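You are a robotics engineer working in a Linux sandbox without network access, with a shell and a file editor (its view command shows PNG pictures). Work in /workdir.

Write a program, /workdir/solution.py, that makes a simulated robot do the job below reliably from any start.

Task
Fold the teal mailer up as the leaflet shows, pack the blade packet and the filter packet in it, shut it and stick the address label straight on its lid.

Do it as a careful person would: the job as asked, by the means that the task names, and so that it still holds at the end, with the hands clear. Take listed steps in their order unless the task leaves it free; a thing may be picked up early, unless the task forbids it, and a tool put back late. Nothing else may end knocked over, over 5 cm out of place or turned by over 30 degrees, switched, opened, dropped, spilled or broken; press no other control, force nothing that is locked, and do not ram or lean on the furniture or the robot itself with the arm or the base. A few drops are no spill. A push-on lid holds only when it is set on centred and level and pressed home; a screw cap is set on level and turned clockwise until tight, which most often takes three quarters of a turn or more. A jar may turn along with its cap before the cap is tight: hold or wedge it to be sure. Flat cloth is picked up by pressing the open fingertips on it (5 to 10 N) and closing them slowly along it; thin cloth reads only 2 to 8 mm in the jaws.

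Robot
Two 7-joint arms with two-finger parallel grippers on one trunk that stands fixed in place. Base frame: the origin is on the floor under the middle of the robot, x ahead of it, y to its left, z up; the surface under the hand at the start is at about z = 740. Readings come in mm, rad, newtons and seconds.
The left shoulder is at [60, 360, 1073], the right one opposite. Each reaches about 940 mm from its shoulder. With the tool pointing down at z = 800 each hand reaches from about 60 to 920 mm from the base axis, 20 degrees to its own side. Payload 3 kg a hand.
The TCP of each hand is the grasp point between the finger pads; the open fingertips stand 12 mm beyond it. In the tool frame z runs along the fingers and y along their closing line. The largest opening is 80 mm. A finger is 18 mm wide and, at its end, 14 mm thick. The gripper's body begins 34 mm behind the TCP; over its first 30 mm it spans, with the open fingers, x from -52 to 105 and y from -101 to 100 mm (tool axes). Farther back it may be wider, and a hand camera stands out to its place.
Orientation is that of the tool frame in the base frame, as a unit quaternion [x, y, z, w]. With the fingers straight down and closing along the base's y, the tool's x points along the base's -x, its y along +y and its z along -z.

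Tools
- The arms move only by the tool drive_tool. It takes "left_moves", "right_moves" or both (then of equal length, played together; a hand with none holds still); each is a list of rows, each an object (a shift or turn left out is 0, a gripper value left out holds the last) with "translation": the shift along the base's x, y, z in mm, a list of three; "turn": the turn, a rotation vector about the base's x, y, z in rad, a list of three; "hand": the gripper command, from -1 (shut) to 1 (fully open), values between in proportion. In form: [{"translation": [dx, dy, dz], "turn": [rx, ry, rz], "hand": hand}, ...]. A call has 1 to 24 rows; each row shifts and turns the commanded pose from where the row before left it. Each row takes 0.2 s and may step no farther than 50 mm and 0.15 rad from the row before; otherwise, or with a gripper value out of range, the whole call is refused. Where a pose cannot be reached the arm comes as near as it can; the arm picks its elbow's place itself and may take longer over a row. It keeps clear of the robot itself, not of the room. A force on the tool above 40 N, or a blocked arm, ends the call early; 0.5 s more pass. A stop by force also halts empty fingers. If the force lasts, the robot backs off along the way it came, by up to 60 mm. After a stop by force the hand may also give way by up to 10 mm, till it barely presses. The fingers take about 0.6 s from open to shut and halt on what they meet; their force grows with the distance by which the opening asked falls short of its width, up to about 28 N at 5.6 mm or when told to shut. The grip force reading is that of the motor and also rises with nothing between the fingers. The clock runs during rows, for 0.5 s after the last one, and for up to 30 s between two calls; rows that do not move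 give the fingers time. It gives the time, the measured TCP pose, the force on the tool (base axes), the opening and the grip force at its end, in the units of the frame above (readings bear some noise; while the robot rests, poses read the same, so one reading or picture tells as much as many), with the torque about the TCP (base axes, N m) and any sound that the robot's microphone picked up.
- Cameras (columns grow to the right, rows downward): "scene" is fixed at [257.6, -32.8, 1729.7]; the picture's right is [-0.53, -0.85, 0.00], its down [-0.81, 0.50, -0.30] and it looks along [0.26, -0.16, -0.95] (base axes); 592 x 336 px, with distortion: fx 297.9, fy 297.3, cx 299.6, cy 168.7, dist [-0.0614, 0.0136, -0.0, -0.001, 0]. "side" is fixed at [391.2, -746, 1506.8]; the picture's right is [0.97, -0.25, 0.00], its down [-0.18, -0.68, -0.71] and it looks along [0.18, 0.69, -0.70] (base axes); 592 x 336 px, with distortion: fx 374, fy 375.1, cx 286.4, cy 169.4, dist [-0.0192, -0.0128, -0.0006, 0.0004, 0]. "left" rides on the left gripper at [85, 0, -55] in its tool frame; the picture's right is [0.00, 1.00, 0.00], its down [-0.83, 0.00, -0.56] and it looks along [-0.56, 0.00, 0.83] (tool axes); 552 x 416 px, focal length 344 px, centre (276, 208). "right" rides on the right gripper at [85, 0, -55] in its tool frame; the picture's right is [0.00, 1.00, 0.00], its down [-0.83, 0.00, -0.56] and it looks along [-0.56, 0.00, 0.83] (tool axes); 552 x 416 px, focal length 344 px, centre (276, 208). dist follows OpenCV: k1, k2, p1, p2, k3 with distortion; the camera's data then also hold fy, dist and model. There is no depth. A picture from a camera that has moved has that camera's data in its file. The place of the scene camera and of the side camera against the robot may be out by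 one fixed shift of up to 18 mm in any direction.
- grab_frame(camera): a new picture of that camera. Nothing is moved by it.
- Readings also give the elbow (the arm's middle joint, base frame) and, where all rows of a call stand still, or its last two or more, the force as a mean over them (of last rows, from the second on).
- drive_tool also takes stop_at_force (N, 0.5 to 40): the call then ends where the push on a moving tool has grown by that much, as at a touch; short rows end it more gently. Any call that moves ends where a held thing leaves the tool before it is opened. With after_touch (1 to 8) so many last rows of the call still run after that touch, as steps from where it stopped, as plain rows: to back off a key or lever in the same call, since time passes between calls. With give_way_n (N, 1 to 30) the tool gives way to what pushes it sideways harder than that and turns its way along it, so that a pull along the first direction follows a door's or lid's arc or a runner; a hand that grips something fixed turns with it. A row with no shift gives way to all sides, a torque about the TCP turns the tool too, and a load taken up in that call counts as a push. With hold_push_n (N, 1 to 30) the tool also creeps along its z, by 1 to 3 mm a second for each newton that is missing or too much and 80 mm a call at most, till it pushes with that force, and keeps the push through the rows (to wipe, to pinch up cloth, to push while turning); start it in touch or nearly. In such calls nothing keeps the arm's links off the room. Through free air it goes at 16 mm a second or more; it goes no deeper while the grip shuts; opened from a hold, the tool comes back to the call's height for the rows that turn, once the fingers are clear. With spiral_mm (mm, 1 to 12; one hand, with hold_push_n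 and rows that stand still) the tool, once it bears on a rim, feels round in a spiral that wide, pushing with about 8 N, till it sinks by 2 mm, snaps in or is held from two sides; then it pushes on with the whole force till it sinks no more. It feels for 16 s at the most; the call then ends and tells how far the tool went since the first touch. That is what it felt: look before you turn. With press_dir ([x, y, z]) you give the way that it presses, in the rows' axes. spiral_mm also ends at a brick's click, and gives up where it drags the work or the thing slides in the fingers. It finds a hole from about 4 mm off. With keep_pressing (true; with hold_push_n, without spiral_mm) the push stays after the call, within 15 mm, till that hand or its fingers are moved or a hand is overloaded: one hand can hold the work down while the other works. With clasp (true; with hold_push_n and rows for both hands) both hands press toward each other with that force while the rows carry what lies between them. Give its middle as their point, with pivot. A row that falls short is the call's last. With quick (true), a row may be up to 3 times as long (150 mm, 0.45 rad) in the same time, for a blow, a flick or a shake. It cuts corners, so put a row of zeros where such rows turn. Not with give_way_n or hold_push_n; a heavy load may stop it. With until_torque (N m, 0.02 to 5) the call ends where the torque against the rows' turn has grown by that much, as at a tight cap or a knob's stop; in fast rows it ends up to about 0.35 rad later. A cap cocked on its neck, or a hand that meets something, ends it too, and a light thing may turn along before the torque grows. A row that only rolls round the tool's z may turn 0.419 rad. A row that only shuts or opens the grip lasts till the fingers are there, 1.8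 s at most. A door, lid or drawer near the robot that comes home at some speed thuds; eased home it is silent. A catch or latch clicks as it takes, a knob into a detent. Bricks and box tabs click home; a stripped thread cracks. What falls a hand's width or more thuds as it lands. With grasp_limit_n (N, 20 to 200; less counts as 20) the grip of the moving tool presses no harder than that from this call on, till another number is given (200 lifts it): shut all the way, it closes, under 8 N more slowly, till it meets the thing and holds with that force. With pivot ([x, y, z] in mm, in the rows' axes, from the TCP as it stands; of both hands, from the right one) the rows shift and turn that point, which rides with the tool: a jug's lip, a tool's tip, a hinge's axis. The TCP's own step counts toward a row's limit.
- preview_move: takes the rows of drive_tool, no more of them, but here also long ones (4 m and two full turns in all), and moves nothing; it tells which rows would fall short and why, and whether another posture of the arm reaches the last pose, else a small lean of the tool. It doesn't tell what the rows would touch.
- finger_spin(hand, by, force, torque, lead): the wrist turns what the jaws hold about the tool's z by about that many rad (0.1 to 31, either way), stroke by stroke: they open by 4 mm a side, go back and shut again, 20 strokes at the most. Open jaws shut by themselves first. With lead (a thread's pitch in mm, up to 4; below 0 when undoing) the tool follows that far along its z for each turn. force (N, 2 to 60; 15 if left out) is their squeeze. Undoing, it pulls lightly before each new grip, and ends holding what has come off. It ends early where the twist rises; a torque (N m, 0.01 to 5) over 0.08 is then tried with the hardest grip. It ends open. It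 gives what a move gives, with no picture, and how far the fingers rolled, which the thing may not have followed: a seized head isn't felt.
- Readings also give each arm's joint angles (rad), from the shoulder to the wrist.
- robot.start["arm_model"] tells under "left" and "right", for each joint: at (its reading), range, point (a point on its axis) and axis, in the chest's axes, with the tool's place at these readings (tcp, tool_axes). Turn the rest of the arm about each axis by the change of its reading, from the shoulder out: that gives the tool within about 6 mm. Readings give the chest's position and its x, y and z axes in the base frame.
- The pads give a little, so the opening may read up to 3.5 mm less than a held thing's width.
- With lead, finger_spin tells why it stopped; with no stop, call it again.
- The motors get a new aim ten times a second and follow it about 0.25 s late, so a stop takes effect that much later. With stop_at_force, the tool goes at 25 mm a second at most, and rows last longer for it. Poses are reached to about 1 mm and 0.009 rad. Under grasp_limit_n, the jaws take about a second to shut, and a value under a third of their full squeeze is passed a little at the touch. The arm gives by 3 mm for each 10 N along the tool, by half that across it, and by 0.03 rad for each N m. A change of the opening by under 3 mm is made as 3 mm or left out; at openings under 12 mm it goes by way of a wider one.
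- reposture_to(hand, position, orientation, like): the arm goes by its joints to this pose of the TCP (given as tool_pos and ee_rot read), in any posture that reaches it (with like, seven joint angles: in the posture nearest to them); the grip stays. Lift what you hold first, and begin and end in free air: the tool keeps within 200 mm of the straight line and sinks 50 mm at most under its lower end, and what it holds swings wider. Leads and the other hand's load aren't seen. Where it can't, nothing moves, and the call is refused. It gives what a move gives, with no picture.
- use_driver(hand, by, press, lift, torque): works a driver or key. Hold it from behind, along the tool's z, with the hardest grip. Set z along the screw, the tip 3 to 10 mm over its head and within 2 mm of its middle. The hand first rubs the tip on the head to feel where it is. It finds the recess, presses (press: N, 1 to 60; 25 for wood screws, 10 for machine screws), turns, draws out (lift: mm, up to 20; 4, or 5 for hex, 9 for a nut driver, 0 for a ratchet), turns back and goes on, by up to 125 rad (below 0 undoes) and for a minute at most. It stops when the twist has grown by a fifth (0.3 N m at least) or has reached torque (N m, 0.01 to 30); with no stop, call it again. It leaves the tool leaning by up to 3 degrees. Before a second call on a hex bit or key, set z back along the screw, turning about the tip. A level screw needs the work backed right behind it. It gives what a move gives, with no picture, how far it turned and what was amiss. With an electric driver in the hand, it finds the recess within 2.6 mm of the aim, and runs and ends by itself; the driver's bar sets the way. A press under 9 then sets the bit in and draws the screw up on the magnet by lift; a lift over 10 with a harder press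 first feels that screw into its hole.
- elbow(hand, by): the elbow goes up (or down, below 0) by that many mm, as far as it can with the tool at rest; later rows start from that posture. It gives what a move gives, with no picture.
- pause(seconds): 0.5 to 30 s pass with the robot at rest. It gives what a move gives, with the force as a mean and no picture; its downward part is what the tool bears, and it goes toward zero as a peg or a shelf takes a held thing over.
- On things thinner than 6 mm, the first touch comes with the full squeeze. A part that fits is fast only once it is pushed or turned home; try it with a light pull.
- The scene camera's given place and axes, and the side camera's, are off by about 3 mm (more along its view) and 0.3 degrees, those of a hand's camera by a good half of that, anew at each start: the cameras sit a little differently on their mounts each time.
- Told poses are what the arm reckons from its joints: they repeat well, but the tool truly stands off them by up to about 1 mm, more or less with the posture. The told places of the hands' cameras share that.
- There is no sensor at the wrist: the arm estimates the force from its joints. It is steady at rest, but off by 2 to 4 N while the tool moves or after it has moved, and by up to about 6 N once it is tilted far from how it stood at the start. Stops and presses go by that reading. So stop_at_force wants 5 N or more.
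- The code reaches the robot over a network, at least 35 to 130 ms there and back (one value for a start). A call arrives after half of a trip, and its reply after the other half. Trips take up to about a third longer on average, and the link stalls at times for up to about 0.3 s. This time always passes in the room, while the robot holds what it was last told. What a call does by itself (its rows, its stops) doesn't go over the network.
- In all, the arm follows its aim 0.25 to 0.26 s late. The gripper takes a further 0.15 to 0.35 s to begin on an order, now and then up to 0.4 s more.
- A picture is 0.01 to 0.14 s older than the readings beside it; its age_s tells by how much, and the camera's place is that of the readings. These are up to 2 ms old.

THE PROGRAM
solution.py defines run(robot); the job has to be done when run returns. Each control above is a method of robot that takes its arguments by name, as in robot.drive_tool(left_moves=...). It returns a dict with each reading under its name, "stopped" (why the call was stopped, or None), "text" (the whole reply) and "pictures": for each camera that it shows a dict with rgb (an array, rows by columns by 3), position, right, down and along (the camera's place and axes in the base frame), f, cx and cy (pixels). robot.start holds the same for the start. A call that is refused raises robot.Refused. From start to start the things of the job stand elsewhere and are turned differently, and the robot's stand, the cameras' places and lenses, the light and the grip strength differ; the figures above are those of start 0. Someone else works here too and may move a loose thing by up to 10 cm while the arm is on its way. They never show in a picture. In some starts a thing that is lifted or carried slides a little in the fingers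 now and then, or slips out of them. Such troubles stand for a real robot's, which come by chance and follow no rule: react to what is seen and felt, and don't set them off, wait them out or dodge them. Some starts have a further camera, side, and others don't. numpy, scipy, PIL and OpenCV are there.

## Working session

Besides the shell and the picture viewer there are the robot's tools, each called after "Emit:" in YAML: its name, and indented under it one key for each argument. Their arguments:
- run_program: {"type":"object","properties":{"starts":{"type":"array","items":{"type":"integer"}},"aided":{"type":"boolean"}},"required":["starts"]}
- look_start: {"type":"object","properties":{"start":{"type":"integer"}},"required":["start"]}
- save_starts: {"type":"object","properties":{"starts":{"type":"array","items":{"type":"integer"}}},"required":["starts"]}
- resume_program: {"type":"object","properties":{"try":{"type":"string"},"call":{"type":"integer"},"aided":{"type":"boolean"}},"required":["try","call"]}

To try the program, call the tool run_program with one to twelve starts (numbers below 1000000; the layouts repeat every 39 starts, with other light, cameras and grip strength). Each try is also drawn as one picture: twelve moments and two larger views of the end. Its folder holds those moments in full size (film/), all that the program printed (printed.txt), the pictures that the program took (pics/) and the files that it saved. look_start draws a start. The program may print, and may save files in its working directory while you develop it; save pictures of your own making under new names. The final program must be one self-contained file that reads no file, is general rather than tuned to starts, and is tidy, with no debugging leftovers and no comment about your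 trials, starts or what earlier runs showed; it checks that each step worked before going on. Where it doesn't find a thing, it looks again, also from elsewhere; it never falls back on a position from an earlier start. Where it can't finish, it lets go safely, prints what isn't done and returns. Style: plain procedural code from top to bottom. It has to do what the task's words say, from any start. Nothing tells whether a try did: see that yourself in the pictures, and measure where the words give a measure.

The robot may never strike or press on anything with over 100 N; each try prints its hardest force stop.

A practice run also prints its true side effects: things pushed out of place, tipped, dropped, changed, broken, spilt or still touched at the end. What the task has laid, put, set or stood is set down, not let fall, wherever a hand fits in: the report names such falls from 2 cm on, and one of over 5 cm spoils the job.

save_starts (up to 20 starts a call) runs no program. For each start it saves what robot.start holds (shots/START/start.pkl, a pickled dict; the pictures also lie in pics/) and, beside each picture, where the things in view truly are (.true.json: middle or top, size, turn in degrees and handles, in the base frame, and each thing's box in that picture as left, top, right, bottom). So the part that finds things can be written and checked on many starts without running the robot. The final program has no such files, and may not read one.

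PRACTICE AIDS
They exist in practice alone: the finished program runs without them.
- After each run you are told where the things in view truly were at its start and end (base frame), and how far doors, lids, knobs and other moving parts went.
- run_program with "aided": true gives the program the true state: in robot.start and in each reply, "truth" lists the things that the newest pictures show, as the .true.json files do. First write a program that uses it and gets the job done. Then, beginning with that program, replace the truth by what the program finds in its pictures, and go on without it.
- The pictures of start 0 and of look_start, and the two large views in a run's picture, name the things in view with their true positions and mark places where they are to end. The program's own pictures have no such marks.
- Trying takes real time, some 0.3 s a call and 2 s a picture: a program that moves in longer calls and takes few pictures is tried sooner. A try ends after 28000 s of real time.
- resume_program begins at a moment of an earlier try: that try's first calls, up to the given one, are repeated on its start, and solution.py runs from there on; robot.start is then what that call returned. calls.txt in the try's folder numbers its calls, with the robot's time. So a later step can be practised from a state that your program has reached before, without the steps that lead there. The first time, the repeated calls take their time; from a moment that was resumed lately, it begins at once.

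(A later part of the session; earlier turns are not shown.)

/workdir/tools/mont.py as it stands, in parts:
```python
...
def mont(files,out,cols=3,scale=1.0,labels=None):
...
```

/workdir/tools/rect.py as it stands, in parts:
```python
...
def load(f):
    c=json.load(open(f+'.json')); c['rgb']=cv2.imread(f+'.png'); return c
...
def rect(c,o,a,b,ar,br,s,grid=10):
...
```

View /workdir/start0/pics/000_side.png

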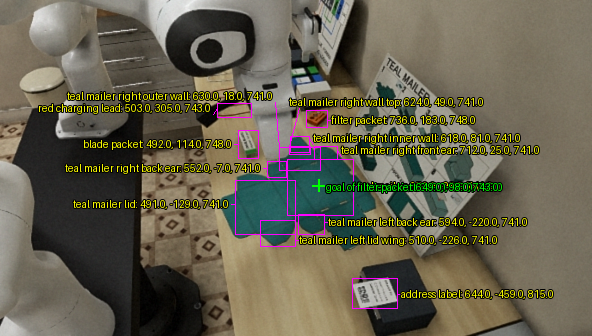

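```bash
cd /workdir && cat dev/e2.py && ls out runs/016_start31 runs/016_start31/film | head -80 && python3 -c "
import json
for t in json.load(open('shots/31/pics/000_scene.true.json'))['things']: print(t)
"
```

```text
def run(robot):
    init(robot); refit()
    u=-35
    def Rf(l): return ori(lean(l,-90),[0,1,0])
    def at(th,r,ln,u=u):
        t=np.radians(th); n=A(0,np.sin(t),np.cos(t))
        return tipat(A(u,-54-r*np.cos(t),1.5+r*np.sin(t))-1.5*n,n,Rf(ln))
    def fold(a,b,dwell=0):
        move(left=[at(x,45,44) for x in np.linspace(a,b,6)],step=12,hold=3,quiet=True); 
        if dwell: pause(dwell)
        show('th%d'%b,['left'])
        move(left=[at(x,45,44) for x in np.linspace(b,a,6)],step=15,hold=3,quiet=True); show('   rel',['left'])
    fold(50,120); fold(50,120,15); fold(50,140); fold(55,155); fold(60,165); fold(60,165); fold(60,173)
    pause(20); show('wait',['left'])
    pic('left');pic('side')
out:
m.png

runs/016_start31:
calls.txt
film
film.png
log.jsonl
pics
printed.txt
solution.py

runs/016_start31/film:
00_0s.png
01_3s.png
02_9s.png
03_15s.png
04_21s.png
05_26s.png
06_26s.png
07_32s.png
08_38s.png
09_44s.png
10_50s.png
11_53s.png
{'name': 'teal mailer', 'centre': [595.0, -122.0, 741.0], 'size': [176.0, 108.0, 3.0], 'yaw': -90.0, 'tilt': 0, 'foot_top_z': [740.0, 743.0], 'box': [278, 161, 355, 226]}
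{'name': 'blade packet', 'centre': [574.0, 214.0, 748.0], 'size': [110.0, 34.0, 17.0], 'yaw': 47.0, 'tilt': 0, 'foot_top_z': [740.0, 757.0], 'box': [181, 243, 221, 264]}
{'name': 'teal mailer inside', 'top': [599.0, -122.0, 743.0], 'size': [132.0, 81.0], 'yaw': -90.0}
{'name': 'filter packet', 'centre': [721.0, 181.0, 748.0], 'size': [62.0, 42.0, 17.0], 'yaw': -72.0, 'tilt': 0, 'foot_top_z': [740.0, 757.0], 'box': [178, 186, 207, 214]}
{'name': 'address label', 'centre': [614.0, -404.0, 815.0], 'size': [50.0, 75.0, 0.0], 'yaw': -94.0, 'tilt': 0, 'foot_top_z': [815.0, 816.0], 'box': [397, 118, 418, 136]}
{'name': 'teal mailer right front ear', 'centre': [514.0, -231.0, 741.0], 'handles': [[518.0, -250.0, 741.0]], 'moves': 'turns', 'axis': [-1.0, -0.01, 0.0], 'pivot': [511.0, -208.0, 741.0], 'now': -0.0, 'shut_open': [90.0, 0.0], 'box': [355, 192, 378, 215]}
{'name': 'teal mailer right outer wall', 'centre': [595.0, -240.0, 741.0], 'moves': 'turns', 'axis': [-1.0, -0.01, 0.0], 'pivot': [595.0, -210.0, 741.0], 'now': -0.0, 'shut_open': [90.0, 0.0], 'box': [336, 152, 369, 196]}
{'name': 'teal mailer right wall top', 'centre': [596.0, -272.0, 741.0], 'moves': 'turns', 'axis': [-1.0, -0.01, 0.0], 'pivot': [596.0, -268.0, 741.0], 'now': 0.0, 'shut_open': [90.0, 0.0], 'box': [356, 152, 370, 176]}
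{'name': 'teal mailer right inner wall', 'centre': [596.0, -304.0, 741.0], 'handles': [[596.0, -325.0, 741.0]], 'moves': 'turns', 'axis': [-1.0, -0.01, 0.0], 'pivot': [596.0, -275.0, 741.0], 'now': 0.0, 'shut_open': [90.0, 0.0], 'box': [358, 144, 387, 174]}
{'name': 'teal mailer left inner wall', 'centre': [594.0, 59.0, 741.0], 'handles': [[593.0, 80.0, 741.0]], 'moves': 'turns', 'axis': [1.0, 0.01, 0.0], 'pivot': [594.0, 31.0, 741.0], 'now': 0.0, 'shut_open': [90.0, 0.0], 'box': [237, 201, 272, 244]}
{'name': 'teal mailer front wall', 'centre': [512.0, -123.0, 741.0], 'moves': 'turns', 'axis': [-0.01, 1.0, 0.0], 'pivot': [541.0, -122.0, 741.0], 'now': 0.0, 'shut_open': [90.0, 0.0], 'box': [297, 197, 364, 245]}
{'name': 'teal mailer left wall top', 'centre': [594.0, 28.0, 741.0], 'moves': 'turns', 'axis': [1.0, 0.01, 0.0], 'pivot': [594.0, 24.0, 741.0], 'now': 0.0, 'shut_open': [90.0, 0.0], 'box': [256, 200, 275, 236]}
{'name': 'label feeder', 'centre': [659.0, -407.0, 777.0], 'size': [120.0, 118.0, 75.0], 'yaw': -94.0, 'tilt': 0, 'foot_top_z': [740.0, 815.0], 'box': [369, 92, 427, 151]}
{'name': 'teal mailer left front ear', 'centre': [512.0, -14.0, 741.0], 'handles': [[516.0, 4.0, 741.0]], 'moves': 'turns', 'axis': [1.0, 0.01, 0.0], 'pivot': [510.0, -38.0, 741.0], 'now': -0.0, 'shut_open': [90.0, 0.0], 'box': [281, 227, 306, 249]}
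{'name': 'teal mailer right back ear', 'centre': [677.0, -230.0, 741.0], 'handles': [[673.0, -249.0, 741.0]], 'moves': 'turns', 'axis': [-1.0, -0.01, 0.0], 'pivot': [679.0, -207.0, 741.0], 'now': 0.0, 'shut_open': [90.0, 0.0], 'box': [326, 141, 350, 160]}
{'name': 'teal mailer left outer wall', 'centre': [594.0, -5.0, 741.0], 'moves': 'turns', 'axis': [1.0, 0.01, 0.0], 'pivot': [594.0, -34.0, 741.0], 'now': -0.0, 'shut_open': [90.0, 0.0], 'box': [258, 189, 295, 236]}
```

```bash
cd /workdir && ls runs/00[3-9]*/pics runs/01*/pics pics | head -120; cat tools/mont.py tools/rect.py tools/mk tools/summ.py; cat dev/e1.py
```

```text
pics:

runs/003_start31/pics:
000_left.json
000_left.png
000_right.json
000_right.png
000_scene.json
000_scene.png
000_side.json
000_side.png
006_right.json
006_right.png
009_right.json
009_right.png
013_right.json
013_right.png
016_right.json
016_right.png
017_scene.json
017_scene.png

runs/004_start31/pics:
000_left.json
000_left.png
000_right.json
000_right.png
000_scene.json
000_scene.png
000_side.json
000_side.png
006_right.json
006_right.png
009_right.json
009_right.png
013_right.json
013_right.png
019_right.json
019_right.png
023_right.json
023_right.png

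runs/005_start31/pics:
000_left.json
000_left.png
000_right.json
000_right.png
000_scene.json
000_scene.png
000_side.json
000_side.png
002_side.json
002_side.png
003_scene.json
003_scene.png
017_left.json
017_left.png
018_side.json
018_side.png

runs/006_start31/pics:
000_left.json
000_left.png
000_right.json
000_right.png
000_scene.json
000_scene.png
000_side.json
000_side.png
002_side.json
002_side.png
003_scene.json
003_scene.png
018_left.json
018_left.png
019_side.json
019_side.png
023_left.json
023_left.png

runs/007_start31/pics:
000_left.json
000_left.png
000_right.json
000_right.png
000_scene.json
000_scene.png
000_side.json
000_side.png
002_side.json
002_side.png
003_scene.json
003_scene.png
018_left.json
018_left.png
019_side.json
019_side.png
023_left.json
023_left.png

runs/008_start31/pics:
000_left.json
000_left.png
000_right.json
000_right.png
000_scene.json
000_scene.png
000_side.json
000_side.png

runs/009_start31/pics:
000_left.json
000_left.png
000_right.json
000_right.png
000_scene.json
000_scene.png
000_side.json
000_side.png
002_side.json
import sys,cv2,numpy as np
def mont(files,out,cols=3,scale=1.0,labels=None):
    ims=[cv2.imread(f) if isinstance(f,str) else f for f in files]
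    h=max(i.shape[0] for i in ims); w=max(i.shape[1] for i in ims)
    rows=(len(ims)+cols-1)//cols
    M=np.zeros((rows*h,cols*w,3),np.uint8)
    for k,i in enumerate(ims):
        i=i.copy()
        lab=labels[k] if labels else (files[k][-24:] if isinstance(files[k],str) else '')
        cv2.putText(i,lab,(4,14),cv2.FONT_HERSHEY_SIMPLEX,0.45,(0,255,255),1)
        M[k//cols*h:k//cols*h+i.shape[0],k%cols*w:k%cols*w+i.shape[1]]=i
    if scale!=1: M=cv2.resize(M,None,fx=scale,fy=scale,interpolation=cv2.INTER_CUBIC if scale>1 else cv2.INTER_AREA)
    cv2.imwrite(out,M)
if __name__=='__main__':
    mont(sys.argv[4:],sys.argv[1],int(sys.argv[2]),float(sys.argv[3]))
import cv2,json,numpy as np
def load(f):
    c=json.load(open(f+'.json')); c['rgb']=cv2.imread(f+'.png'); return c
def proj(c,P):
    d=P-np.array(c['position']); z=d@np.array(c['along']); x=d@np.array(c['right'])/z; y=d@np.array(c['down'])/z
    if 'dist' in c:
        k1,k2,p1,p2,k3=c['dist']; r=x*x+y*y; s=1+k1*r+k2*r*r+k3*r**3
        x,y=x*s+2*p1*x*y+p2*(r+2*x*x), y*s+p1*(r+2*y*y)+2*p2*x*y
    return np.stack([c['cx']+c['f']*x,c['cy']+c.get('fy',c['f'])*y],-1)
def rect(c,o,a,b,ar,br,s,grid=10):
    A,B=np.meshgrid(np.arange(ar[0],ar[1],1/s),np.arange(br[1],br[0],-1/s))
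    P=np.array(o,float)+A[...,None]*np.array(a,float)+B[...,None]*np.array(b,float)
    q=proj(c,P).astype(np.float32)-0.5
    im=cv2.remap(c['rgb'],q[...,0],q[...,1],cv2.INTER_CUBIC)
    if grid:
        ov=im.copy()
        for g in range(int(np.ceil(ar[0]/grid))*grid,int(ar[1]),grid):
            x=int((g-ar[0])*s); cv2.line(ov,(x,0),(x,im.shape[0]),(0,0,255),1); cv2.putText(im,str(g),(x+1,10),0,0.35,(0,255,255),1); cv2.putText(ov,str(g),(x+1,10),0,0.35,(0,255,255),1)
        for g in range(int(np.ceil(br[0]/grid))*grid,int(br[1]),grid):
            y=int((br[1]-g)*s); cv2.line(ov,(0,y),(im.shape[1],y),(0,0,255),1); cv2.putText(im,str(g),(1,y-1),0,0.35,(0,255,255),1); cv2.putText(ov,str(g),(1,y-1),0,0.35,(0,255,255),1)
        im=cv2.addWeighted(im,0.7,ov,0.3,0)
    return im
#!/bin/bash
cat /workdir/dev/lib.py "$@" > /workdir/solution.py; python3 -m py_compile /workdir/solution.py
import json,glob,pickle,numpy as np
allnames={}
for s in range(39):
    th={}
    for f in glob.glob(f'shots/{s}/pics/*.true.json'):
        for t in json.load(open(f))['things']:
            th[t['name']]=t
    d=pickle.load(open(f'shots/{s}/start.pkl','rb'))
    ms=[n for n in th if n.endswith('mailer')]
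    print(s,list(d['pictures']), 'chest',d['chest position'])
    for n in th:
        allnames.setdefault(n,[]).append(s)
        if n.endswith('mailer') or 'packet' in n or 'label' in n:
            t=th[n]; print('   ',n,t['centre'],t['size'],t['yaw'])
for n,v in allnames.items(): print(n,len(v))
def run(robot):
    init(robot); set_frame([595,-122.3],-90.4)
    Rh=ori(lean(42,90),[0,-1,0]); H=A(-9,0,12)
    u=-25
    Rf=ori([0,0,-1],[0,-1,0])
    move(right=(*pose([14,22,100],Rh,H),80),left=(*pose([u,-135,100],Rf,TIP),0))
    pic('side');pic('scene')
    move(right=pose([14,22,6],Rh,H),left=pose([u,-126,8],Rf,TIP))
    press('right',18,rows=6,keep=True); show('press',['right'])
    for N in (6,9,12):
        refit()
        move(left=pose([u,-126,5],Rf,TIP))
        move(left=pose([u,-124,2],Rf,TIP),step=1); press('left',5,rows=8); show('floor',['left'])
        p,Q=S['left']; move(left=(p+[0,0,0.5],Q),hold=1)
        show('up',['left']); press('left',N,(0,1,0),rows=10); show('push%d'%N)
        p0=M(S['left'][0]); th0=0
        for th in (5,10,15,22,30,40):
            def arc(t): t=np.radians(t); return 58*A(0,1-np.cos(t),np.sin(t))
            d=S['Rm'].apply(arc(th)-arc(th0)); th0=th; p,Q=S['left']; t=np.radians(th-3)
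            move(left=(p+d,Q),step=2,hold_push_n=N,press_dir=S['Rm'].apply([0,np.cos(t),-np.sin(t)]).tolist(),quiet=True); sync(['left']); show('th%d'%th,['left'])
            if th>=10 and ang('front wall')<3: break
        p,Q=S['left']; move(left=(p+S['Rm'].apply([0,-25,10]),Q),hold=2); show('rel')
        if ang('front wall')>10: break
    pic('left')
```

```bash
cd /workdir && python3 tools/mont.py out/m.png 2 1.3 runs/003_start31/pics/006_right.png runs/003_start31/pics/009_right.png runs/003_start31/pics/013_right.png runs/003_start31/pics/016_right.png
```

```text
(no output)
```

View /workdir/out/m.png

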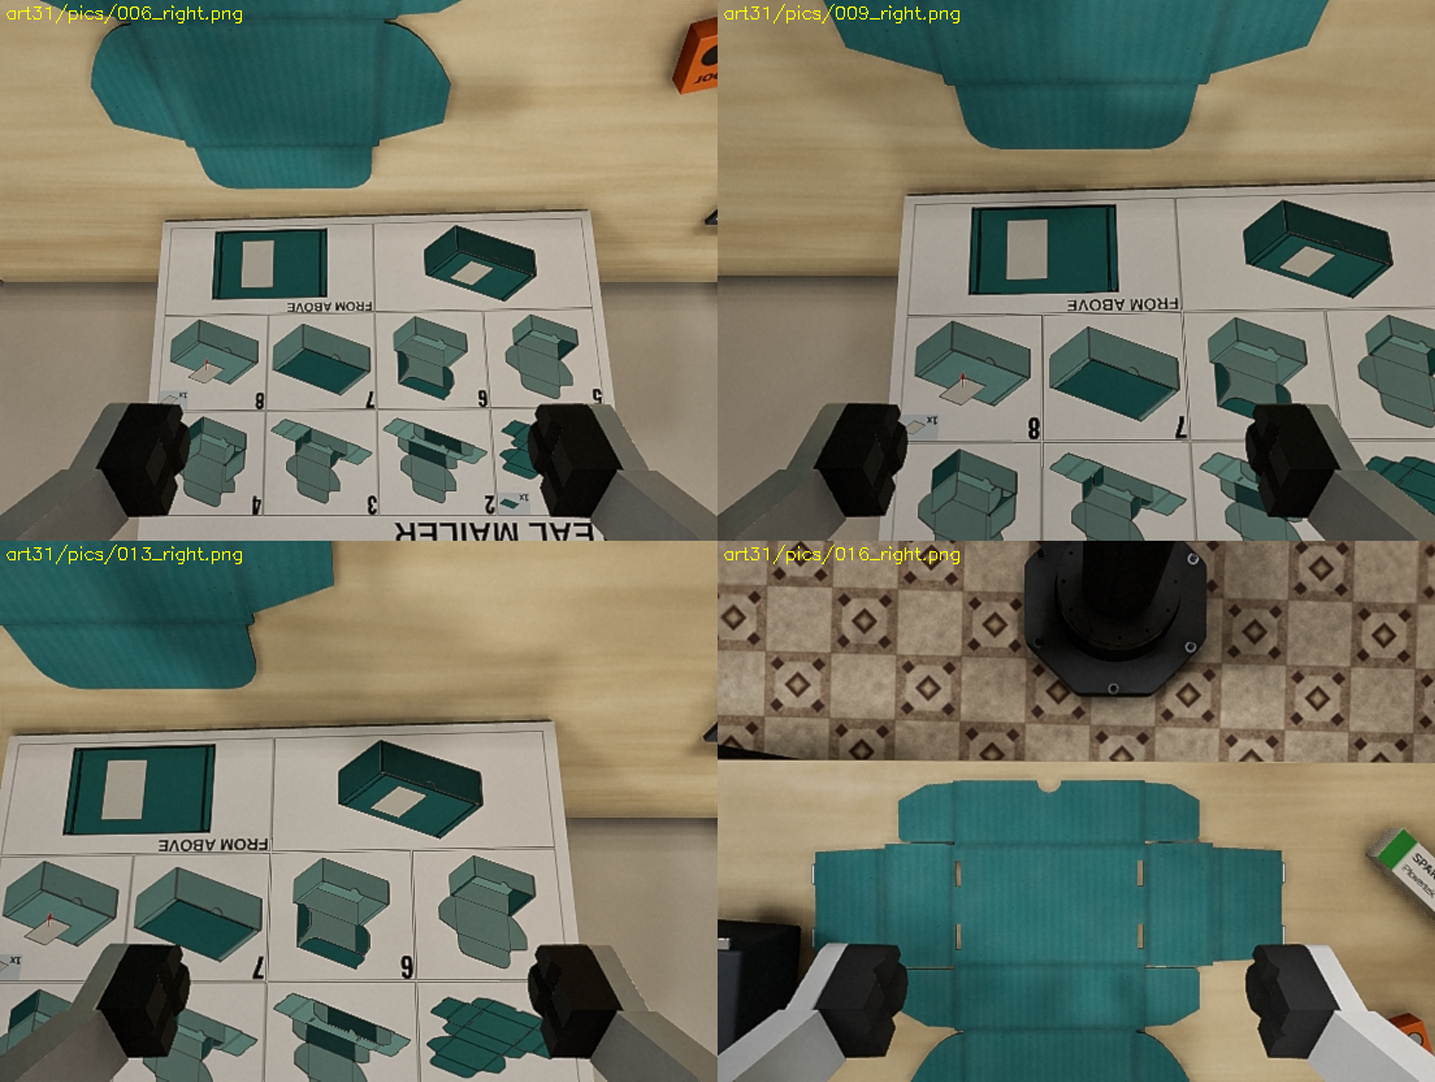

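```bash
cd /workdir && cut -c1-260 runs/013_start31/printed.txt | tail -32; echo; cut -c1-230 runs/014_start31/printed.txt | tail -24; sed -n '/^def run/,$p' runs/013_start31/solution.py
```

```text
#6 press | r tip[11.6, 17.8, 8.9] F[5.0, -3.6, 8.3] g79.9 | box[0, 0, 1] y-90.0 t0 | 
#7 slid | r tip[11.8, -13.6, 8.9] F[1.3, 6.9, 8.9] g79.9 | box[0, -27, 1] y-90.0 t0 | 
#8 press | r tip[11.8, -13.6, 8.7] F[3.4, 1.1, 22.6] g79.9 | box[0, -28, 1] y-90.0 t0 | 
#11 free | l tip[-31.9, -110.2, -17.5] F[-1.6, -0.4, 1.2] g0.0 | box[0, 0, 1] y-90.0 t0 | 
#12 th0 | l tip[-31.5, -110.0, -8.1] F[0.3, -0.8, 0.0] g0.0 | box[0, 0, 1] y-90.0 t0 | fw=3
#13 th10 | l tip[-31.7, -109.4, 0.4] F[-2.9, -2.1, -2.8] g0.0 | box[0, 1, 1] y-90.0 t0 | fw=11
#14 th-8 | l tip[-31.5, -109.1, -15.1] F[-2.0, 0.6, 1.3] g0.0 | box[0, 1, 1] y-90.0 t0 | fw=1
#15 th20 | l tip[-31.7, -107.4, 9.1] F[-1.3, -1.4, -4.0] g0.0 | box[0, 1, 1] y-90.0 t0 | fw=20
#16 th-8 | l tip[-32.3, -109.7, -15.6] F[0.1, -0.7, 3.4] g0.0 | box[0, 1, 1] y-90.0 t0 | fw=6
#17 th30 | l tip[-31.7, -103.6, 17.6] F[-1.5, -1.3, -3.1] g0.0 | box[0, 1, 1] y-90.0 t0 | fw=29
#18 th0 | l tip[-31.6, -109.9, -8.4] F[-0.9, -0.5, 3.2] g0.0 | box[0, 1, 1] y-90.0 t0 | fw=11
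#19 th45 | l tip[-31.4, -96.0, 27.2] F[-1.5, -3.0, -3.9] g0.0 | box[0, 1, 1] y-90.0 t0 | fw=43
#20 th10 | l tip[-31.6, -108.5, 0.2] F[-0.8, -0.3, 2.0] g0.0 | box[0, 1, 1] y-90.0 t0 | fw=19
#21 th60 | l tip[-31.9, -86.8, 36.6] F[-1.3, -4.1, -0.6] g0.0 | box[0, 1, 1] y-90.0 t0 | fw=58
#22 th20 | l tip[-32.0, -106.4, 9.8] F[0.5, -0.4, 1.5] g0.0 | box[0, 1, 1] y-90.0 t0 | fw=28
#23 th90 | l tip[-31.9, -61.8, 45.0] F[-0.8, -4.6, -0.5] g0.0 | box[0, 1, 1] y-90.0 t0 | fw=88
#24 th45 | l tip[-31.6, -96.2, 29.0] F[-0.9, 0.8, 1.6] g0.0 | box[0, 1, 1] y-90.0 t0 | fw=44
#25 th105 | l tip[-32.3, -48.8, 43.2] F[-0.5, -3.4, 0.8] g0.0 | box[0, 1, 1] y-90.0 t0 | fw=104
#26 th60 | l tip[-31.8, -85.6, 36.8] F[0.2, -0.9, 1.2] g0.0 | box[0, 1, 1] y-90.0 t0 | fw=59
#27 th120 | l tip[-31.9, -36.9, 37.9] F[0.1, -3.6, 0.6] g0.0 | box[0, 1, 1] y-90.0 t0 | fw=119
#28 th60 | l tip[-32.1, -85.1, 36.8] F[-0.8, 0.5, 2.2] g0.0 | box[0, 1, 1] y-90.0 t0 | fw=61
#29 wait | l tip[-32.1, -85.2, 36.8] F[-0.7, 0.6, 2.2] g0.0 | r tip[11.6, 14.8, 8.7] F[2.7, 2.0, 22.3] g79.9 | box[-1, 1, 1] y-90.0 t0 | fw=61

#1 th120 | l tip[-35.1, -36.1, 42.3] F[-2.1, -3.5, 1.8] g0.0 | box[-1, 0, 1] y-90.0 t0 | fw=119
#2    rel | l tip[-35.5, -90.5, 29.8] F[-1.2, -0.2, 0.4] g0.0 | box[-1, 0, 1] y-90.0 t0 | fw=65
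#4 th120 | l tip[-35.3, -35.8, 42.2] F[-1.9, -3.5, 1.3] g0.0 | box[-1, 0, 1] y-90.0 t0 | fw=120
#5    rel | l tip[-35.7, -91.1, 29.2] F[-1.6, 1.4, 2.1] g0.0 | box[-1, 0, 1] y-90.0 t0 | fw=70
#6 th140 | l tip[-35.8, -23.1, 32.7] F[-2.7, -7.9, 6.2] g0.0 | box[-1, 0, 1] y-90.0 t0 | fw=137 lfe=-4 rfe=-4
#7    rel | l tip[-35.7, -90.9, 28.6] F[-0.5, -1.2, 3.0] g0.0 | box[-1, 0, 1] y-90.0 t0 | fw=76 lfe=-1 rfe=-1
#8 th155 | l tip[-35.4, -19.9, 29.1] F[-2.8, -14.1, 13.8] g0.0 | box[-1, 0, 1] y-90.0 t0 | fw=145 lfe=-22 rfe=-22
#9    rel | l tip[-35.6, -88.6, 32.8] F[-0.3, 0.2, 2.3] g0.0 | box[-1, 0, 1] y-90.0 t0 | fw=81 lfe=-8 rfe=-8
#10 th165 | l tip[-35.6, -17.5, 26.1] F[-6.9, -13.6, 18.7] g0.0 | box[-1, 0, 1] y-90.0 t0 | fw=151 lfe=-41 rfe=-41
#11    rel | l tip[-35.9, -85.5, 35.0] F[-0.3, 0.3, 2.7] g0.0 | box[-1, 0, 1] y-90.0 t0 | fw=85 lfe=-24 rfe=-24
#12 th165 | l tip[-35.8, -16.0, 23.5] F[-5.5, -12.1, 15.0] g0.0 | box[-1, 0, 1] y-90.0 t0 | fw=156 lfe=-59 rfe=-61
#13    rel | l tip[-36.1, -85.5, 35.3] F[-0.2, -1.5, 1.0] g0.0 | box[-1, 0, 1] y-90.0 t0 | fw=88 lfe=-27 rfe=-28
#14 th173 | l tip[-35.4, -15.6, 22.7] F[-4.1, -14.1, 23.9] g0.0 | box[-1, 0, 1] y-90.0 t0 | fw=157 lfe=-59 rfe=-65
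#15    rel | l tip[-35.9, -85.1, 35.6] F[-1.8, 1.9, 1.3] g0.0 | box[-1, 0, 1] y-90.0 t0 | fw=90 lfe=-29 rfe=-31
#16 wait | l tip[-35.9, -85.1, 35.6] F[-1.9, 2.0, 1.3] g0.0 | box[-1, 0, 1] y-90.0 t0 | fw=90 lfe=-29 rfe=-31
def run(robot):
    init(robot); set_frame([595,-122.3],-90.4)
    Rh=ori(lean(42,90),[0,-1,0]); H=A(-9,0,12)
    u=-32
    def Rf(l): return ori(lean(l,-90),[0,1,0])
    E=A(9,0,12)
    move(right=(*pose([12,25,100],Rh,H),80),left=(*pose([u,-200,100],Rf(60),E),0))
    pic('side');pic('scene')
    move(right=pose([12,25,6],Rh,H))
    press('right',8); show('press',['right'])
    p,Q=S['right']
    move(right=(p+[-35,0,0],Q),step=8,hold_push_n=8,press_dir=[0,0,-1]); show('slid',['right'])
    press('right',22,keep=True); show('press',['right'])
    refit()
    move(left=pose([u,-130,-15],Rf(60),E))
    move(left=pose([u,-106,-10],Rf(60),E))
    def at(th,r,ln):
        t=np.radians(th); return pose(A(u,-54-r*np.cos(t)-1.5*np.sin(t),1.5+r*np.sin(t)-1.5*np.cos(t)),Rf(ln),E)
    pause(1);show('free',['left'])
    for th,r,ln in((0,52,60),(10,52,60),(-8,52,60),(20,52,60),(-8,52,60),(30,52,60),(0,52,60),(45,50,55),(10,50,55),(60,50,50),(20,50,50),(90,50,50),(45,50,50),(105,50,50),(60,50,50),(120,50,50),(60,50,50)):
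        move(left=at(th,r,ln),step=5,hold=3,quiet=True); show('th%d'%th,['left'])
    pause(20); show('wait')
    pic('left');pic('side')
```

```bash
cd /workdir
cat > tools/top.py <<'E'
import sys,glob,json,cv2,numpy as np
sys.path.insert(0,'/workdir/tools')
from rect import *; from mont import mont
ims=[];L=[]
for s in map(int,sys.argv[2:]):
    c=load(f'/workdir/shots/{s}/pics/000_{sys.argv[1]}')
    im=rect(c,(0,0,740),(0,-1,0),(1,0,0),(-550,600),(150,1050),0.42,grid=100); ims.append(im); L.append(str(s))
mont(ims,'/workdir/out/m.png',4,1,L)
E
python3 tools/top.py scene 0 1 2 3 4 5 6 7 8 9 10 11 12 13 14 15
```

```text
(no output)
```

View /workdir/out/m.png

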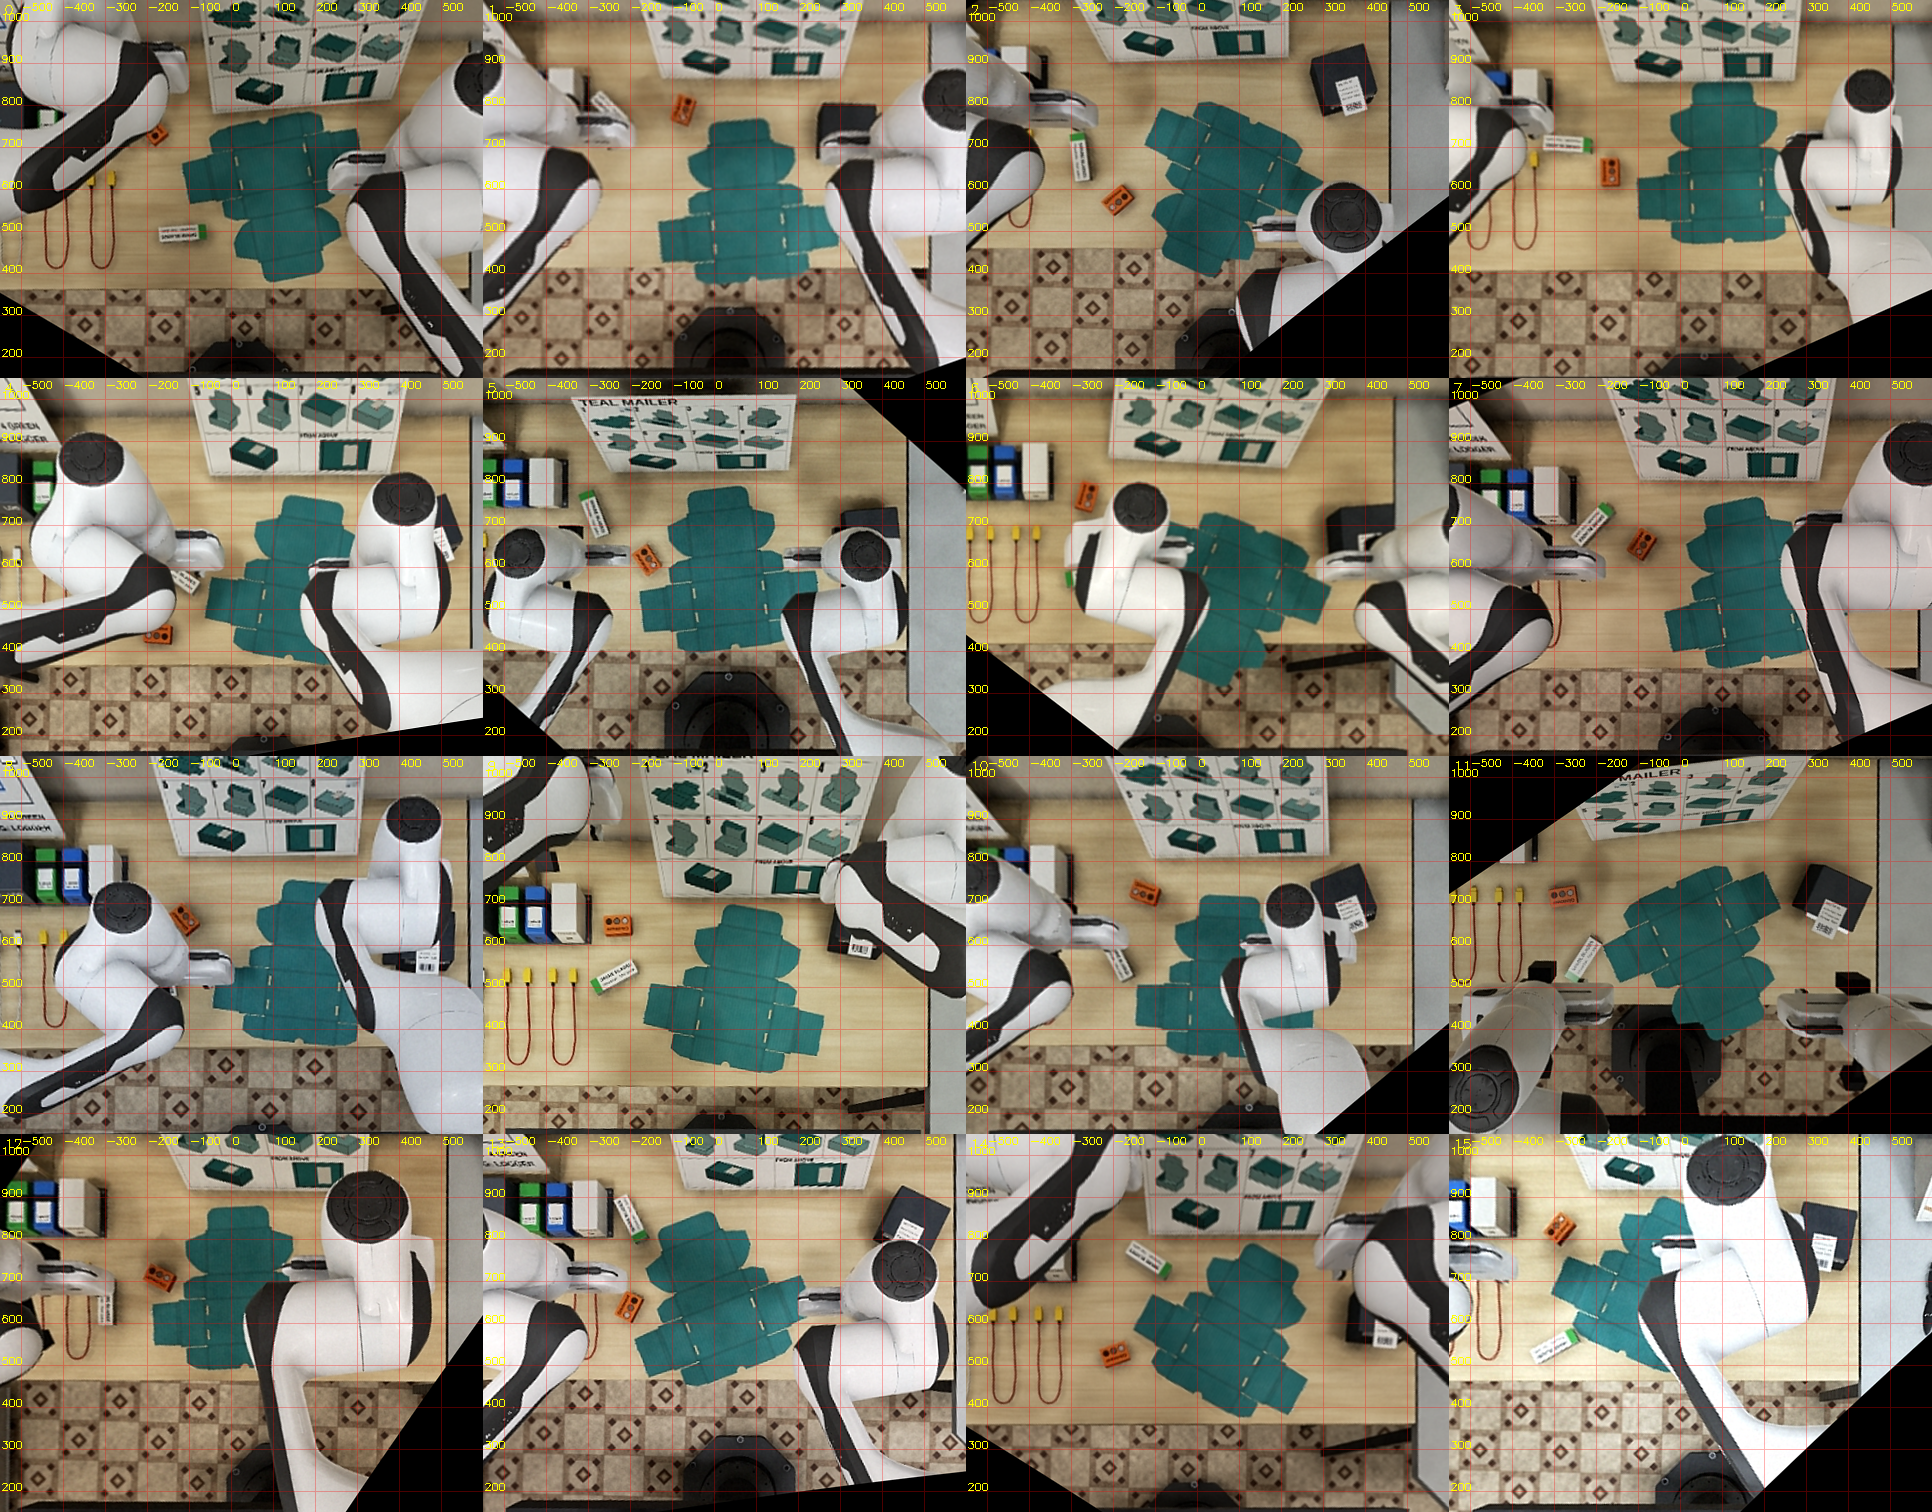

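```bash
cd /workdir && python3 tools/top.py scene 16 17 18 19 20 21 22 23 24 25 26 27 28 29 30 31 32 33 34 35 36 37 38 && python3 -c "
import cv2
m=cv2.imread('out/m.png'); cv2.imwrite('out/m.png',cv2.resize(m,None,fx=0.7,fy=0.7,interpolation=cv2.INTER_AREA))"; python3 tools/mont.py out/n.png 2 1.2 shots/9/pics/000_side.png shots/9/pics/000_scene.png shots/11/pics/000_side.png shots/11/pics/000_scene.png
```

```text
(no output)
```

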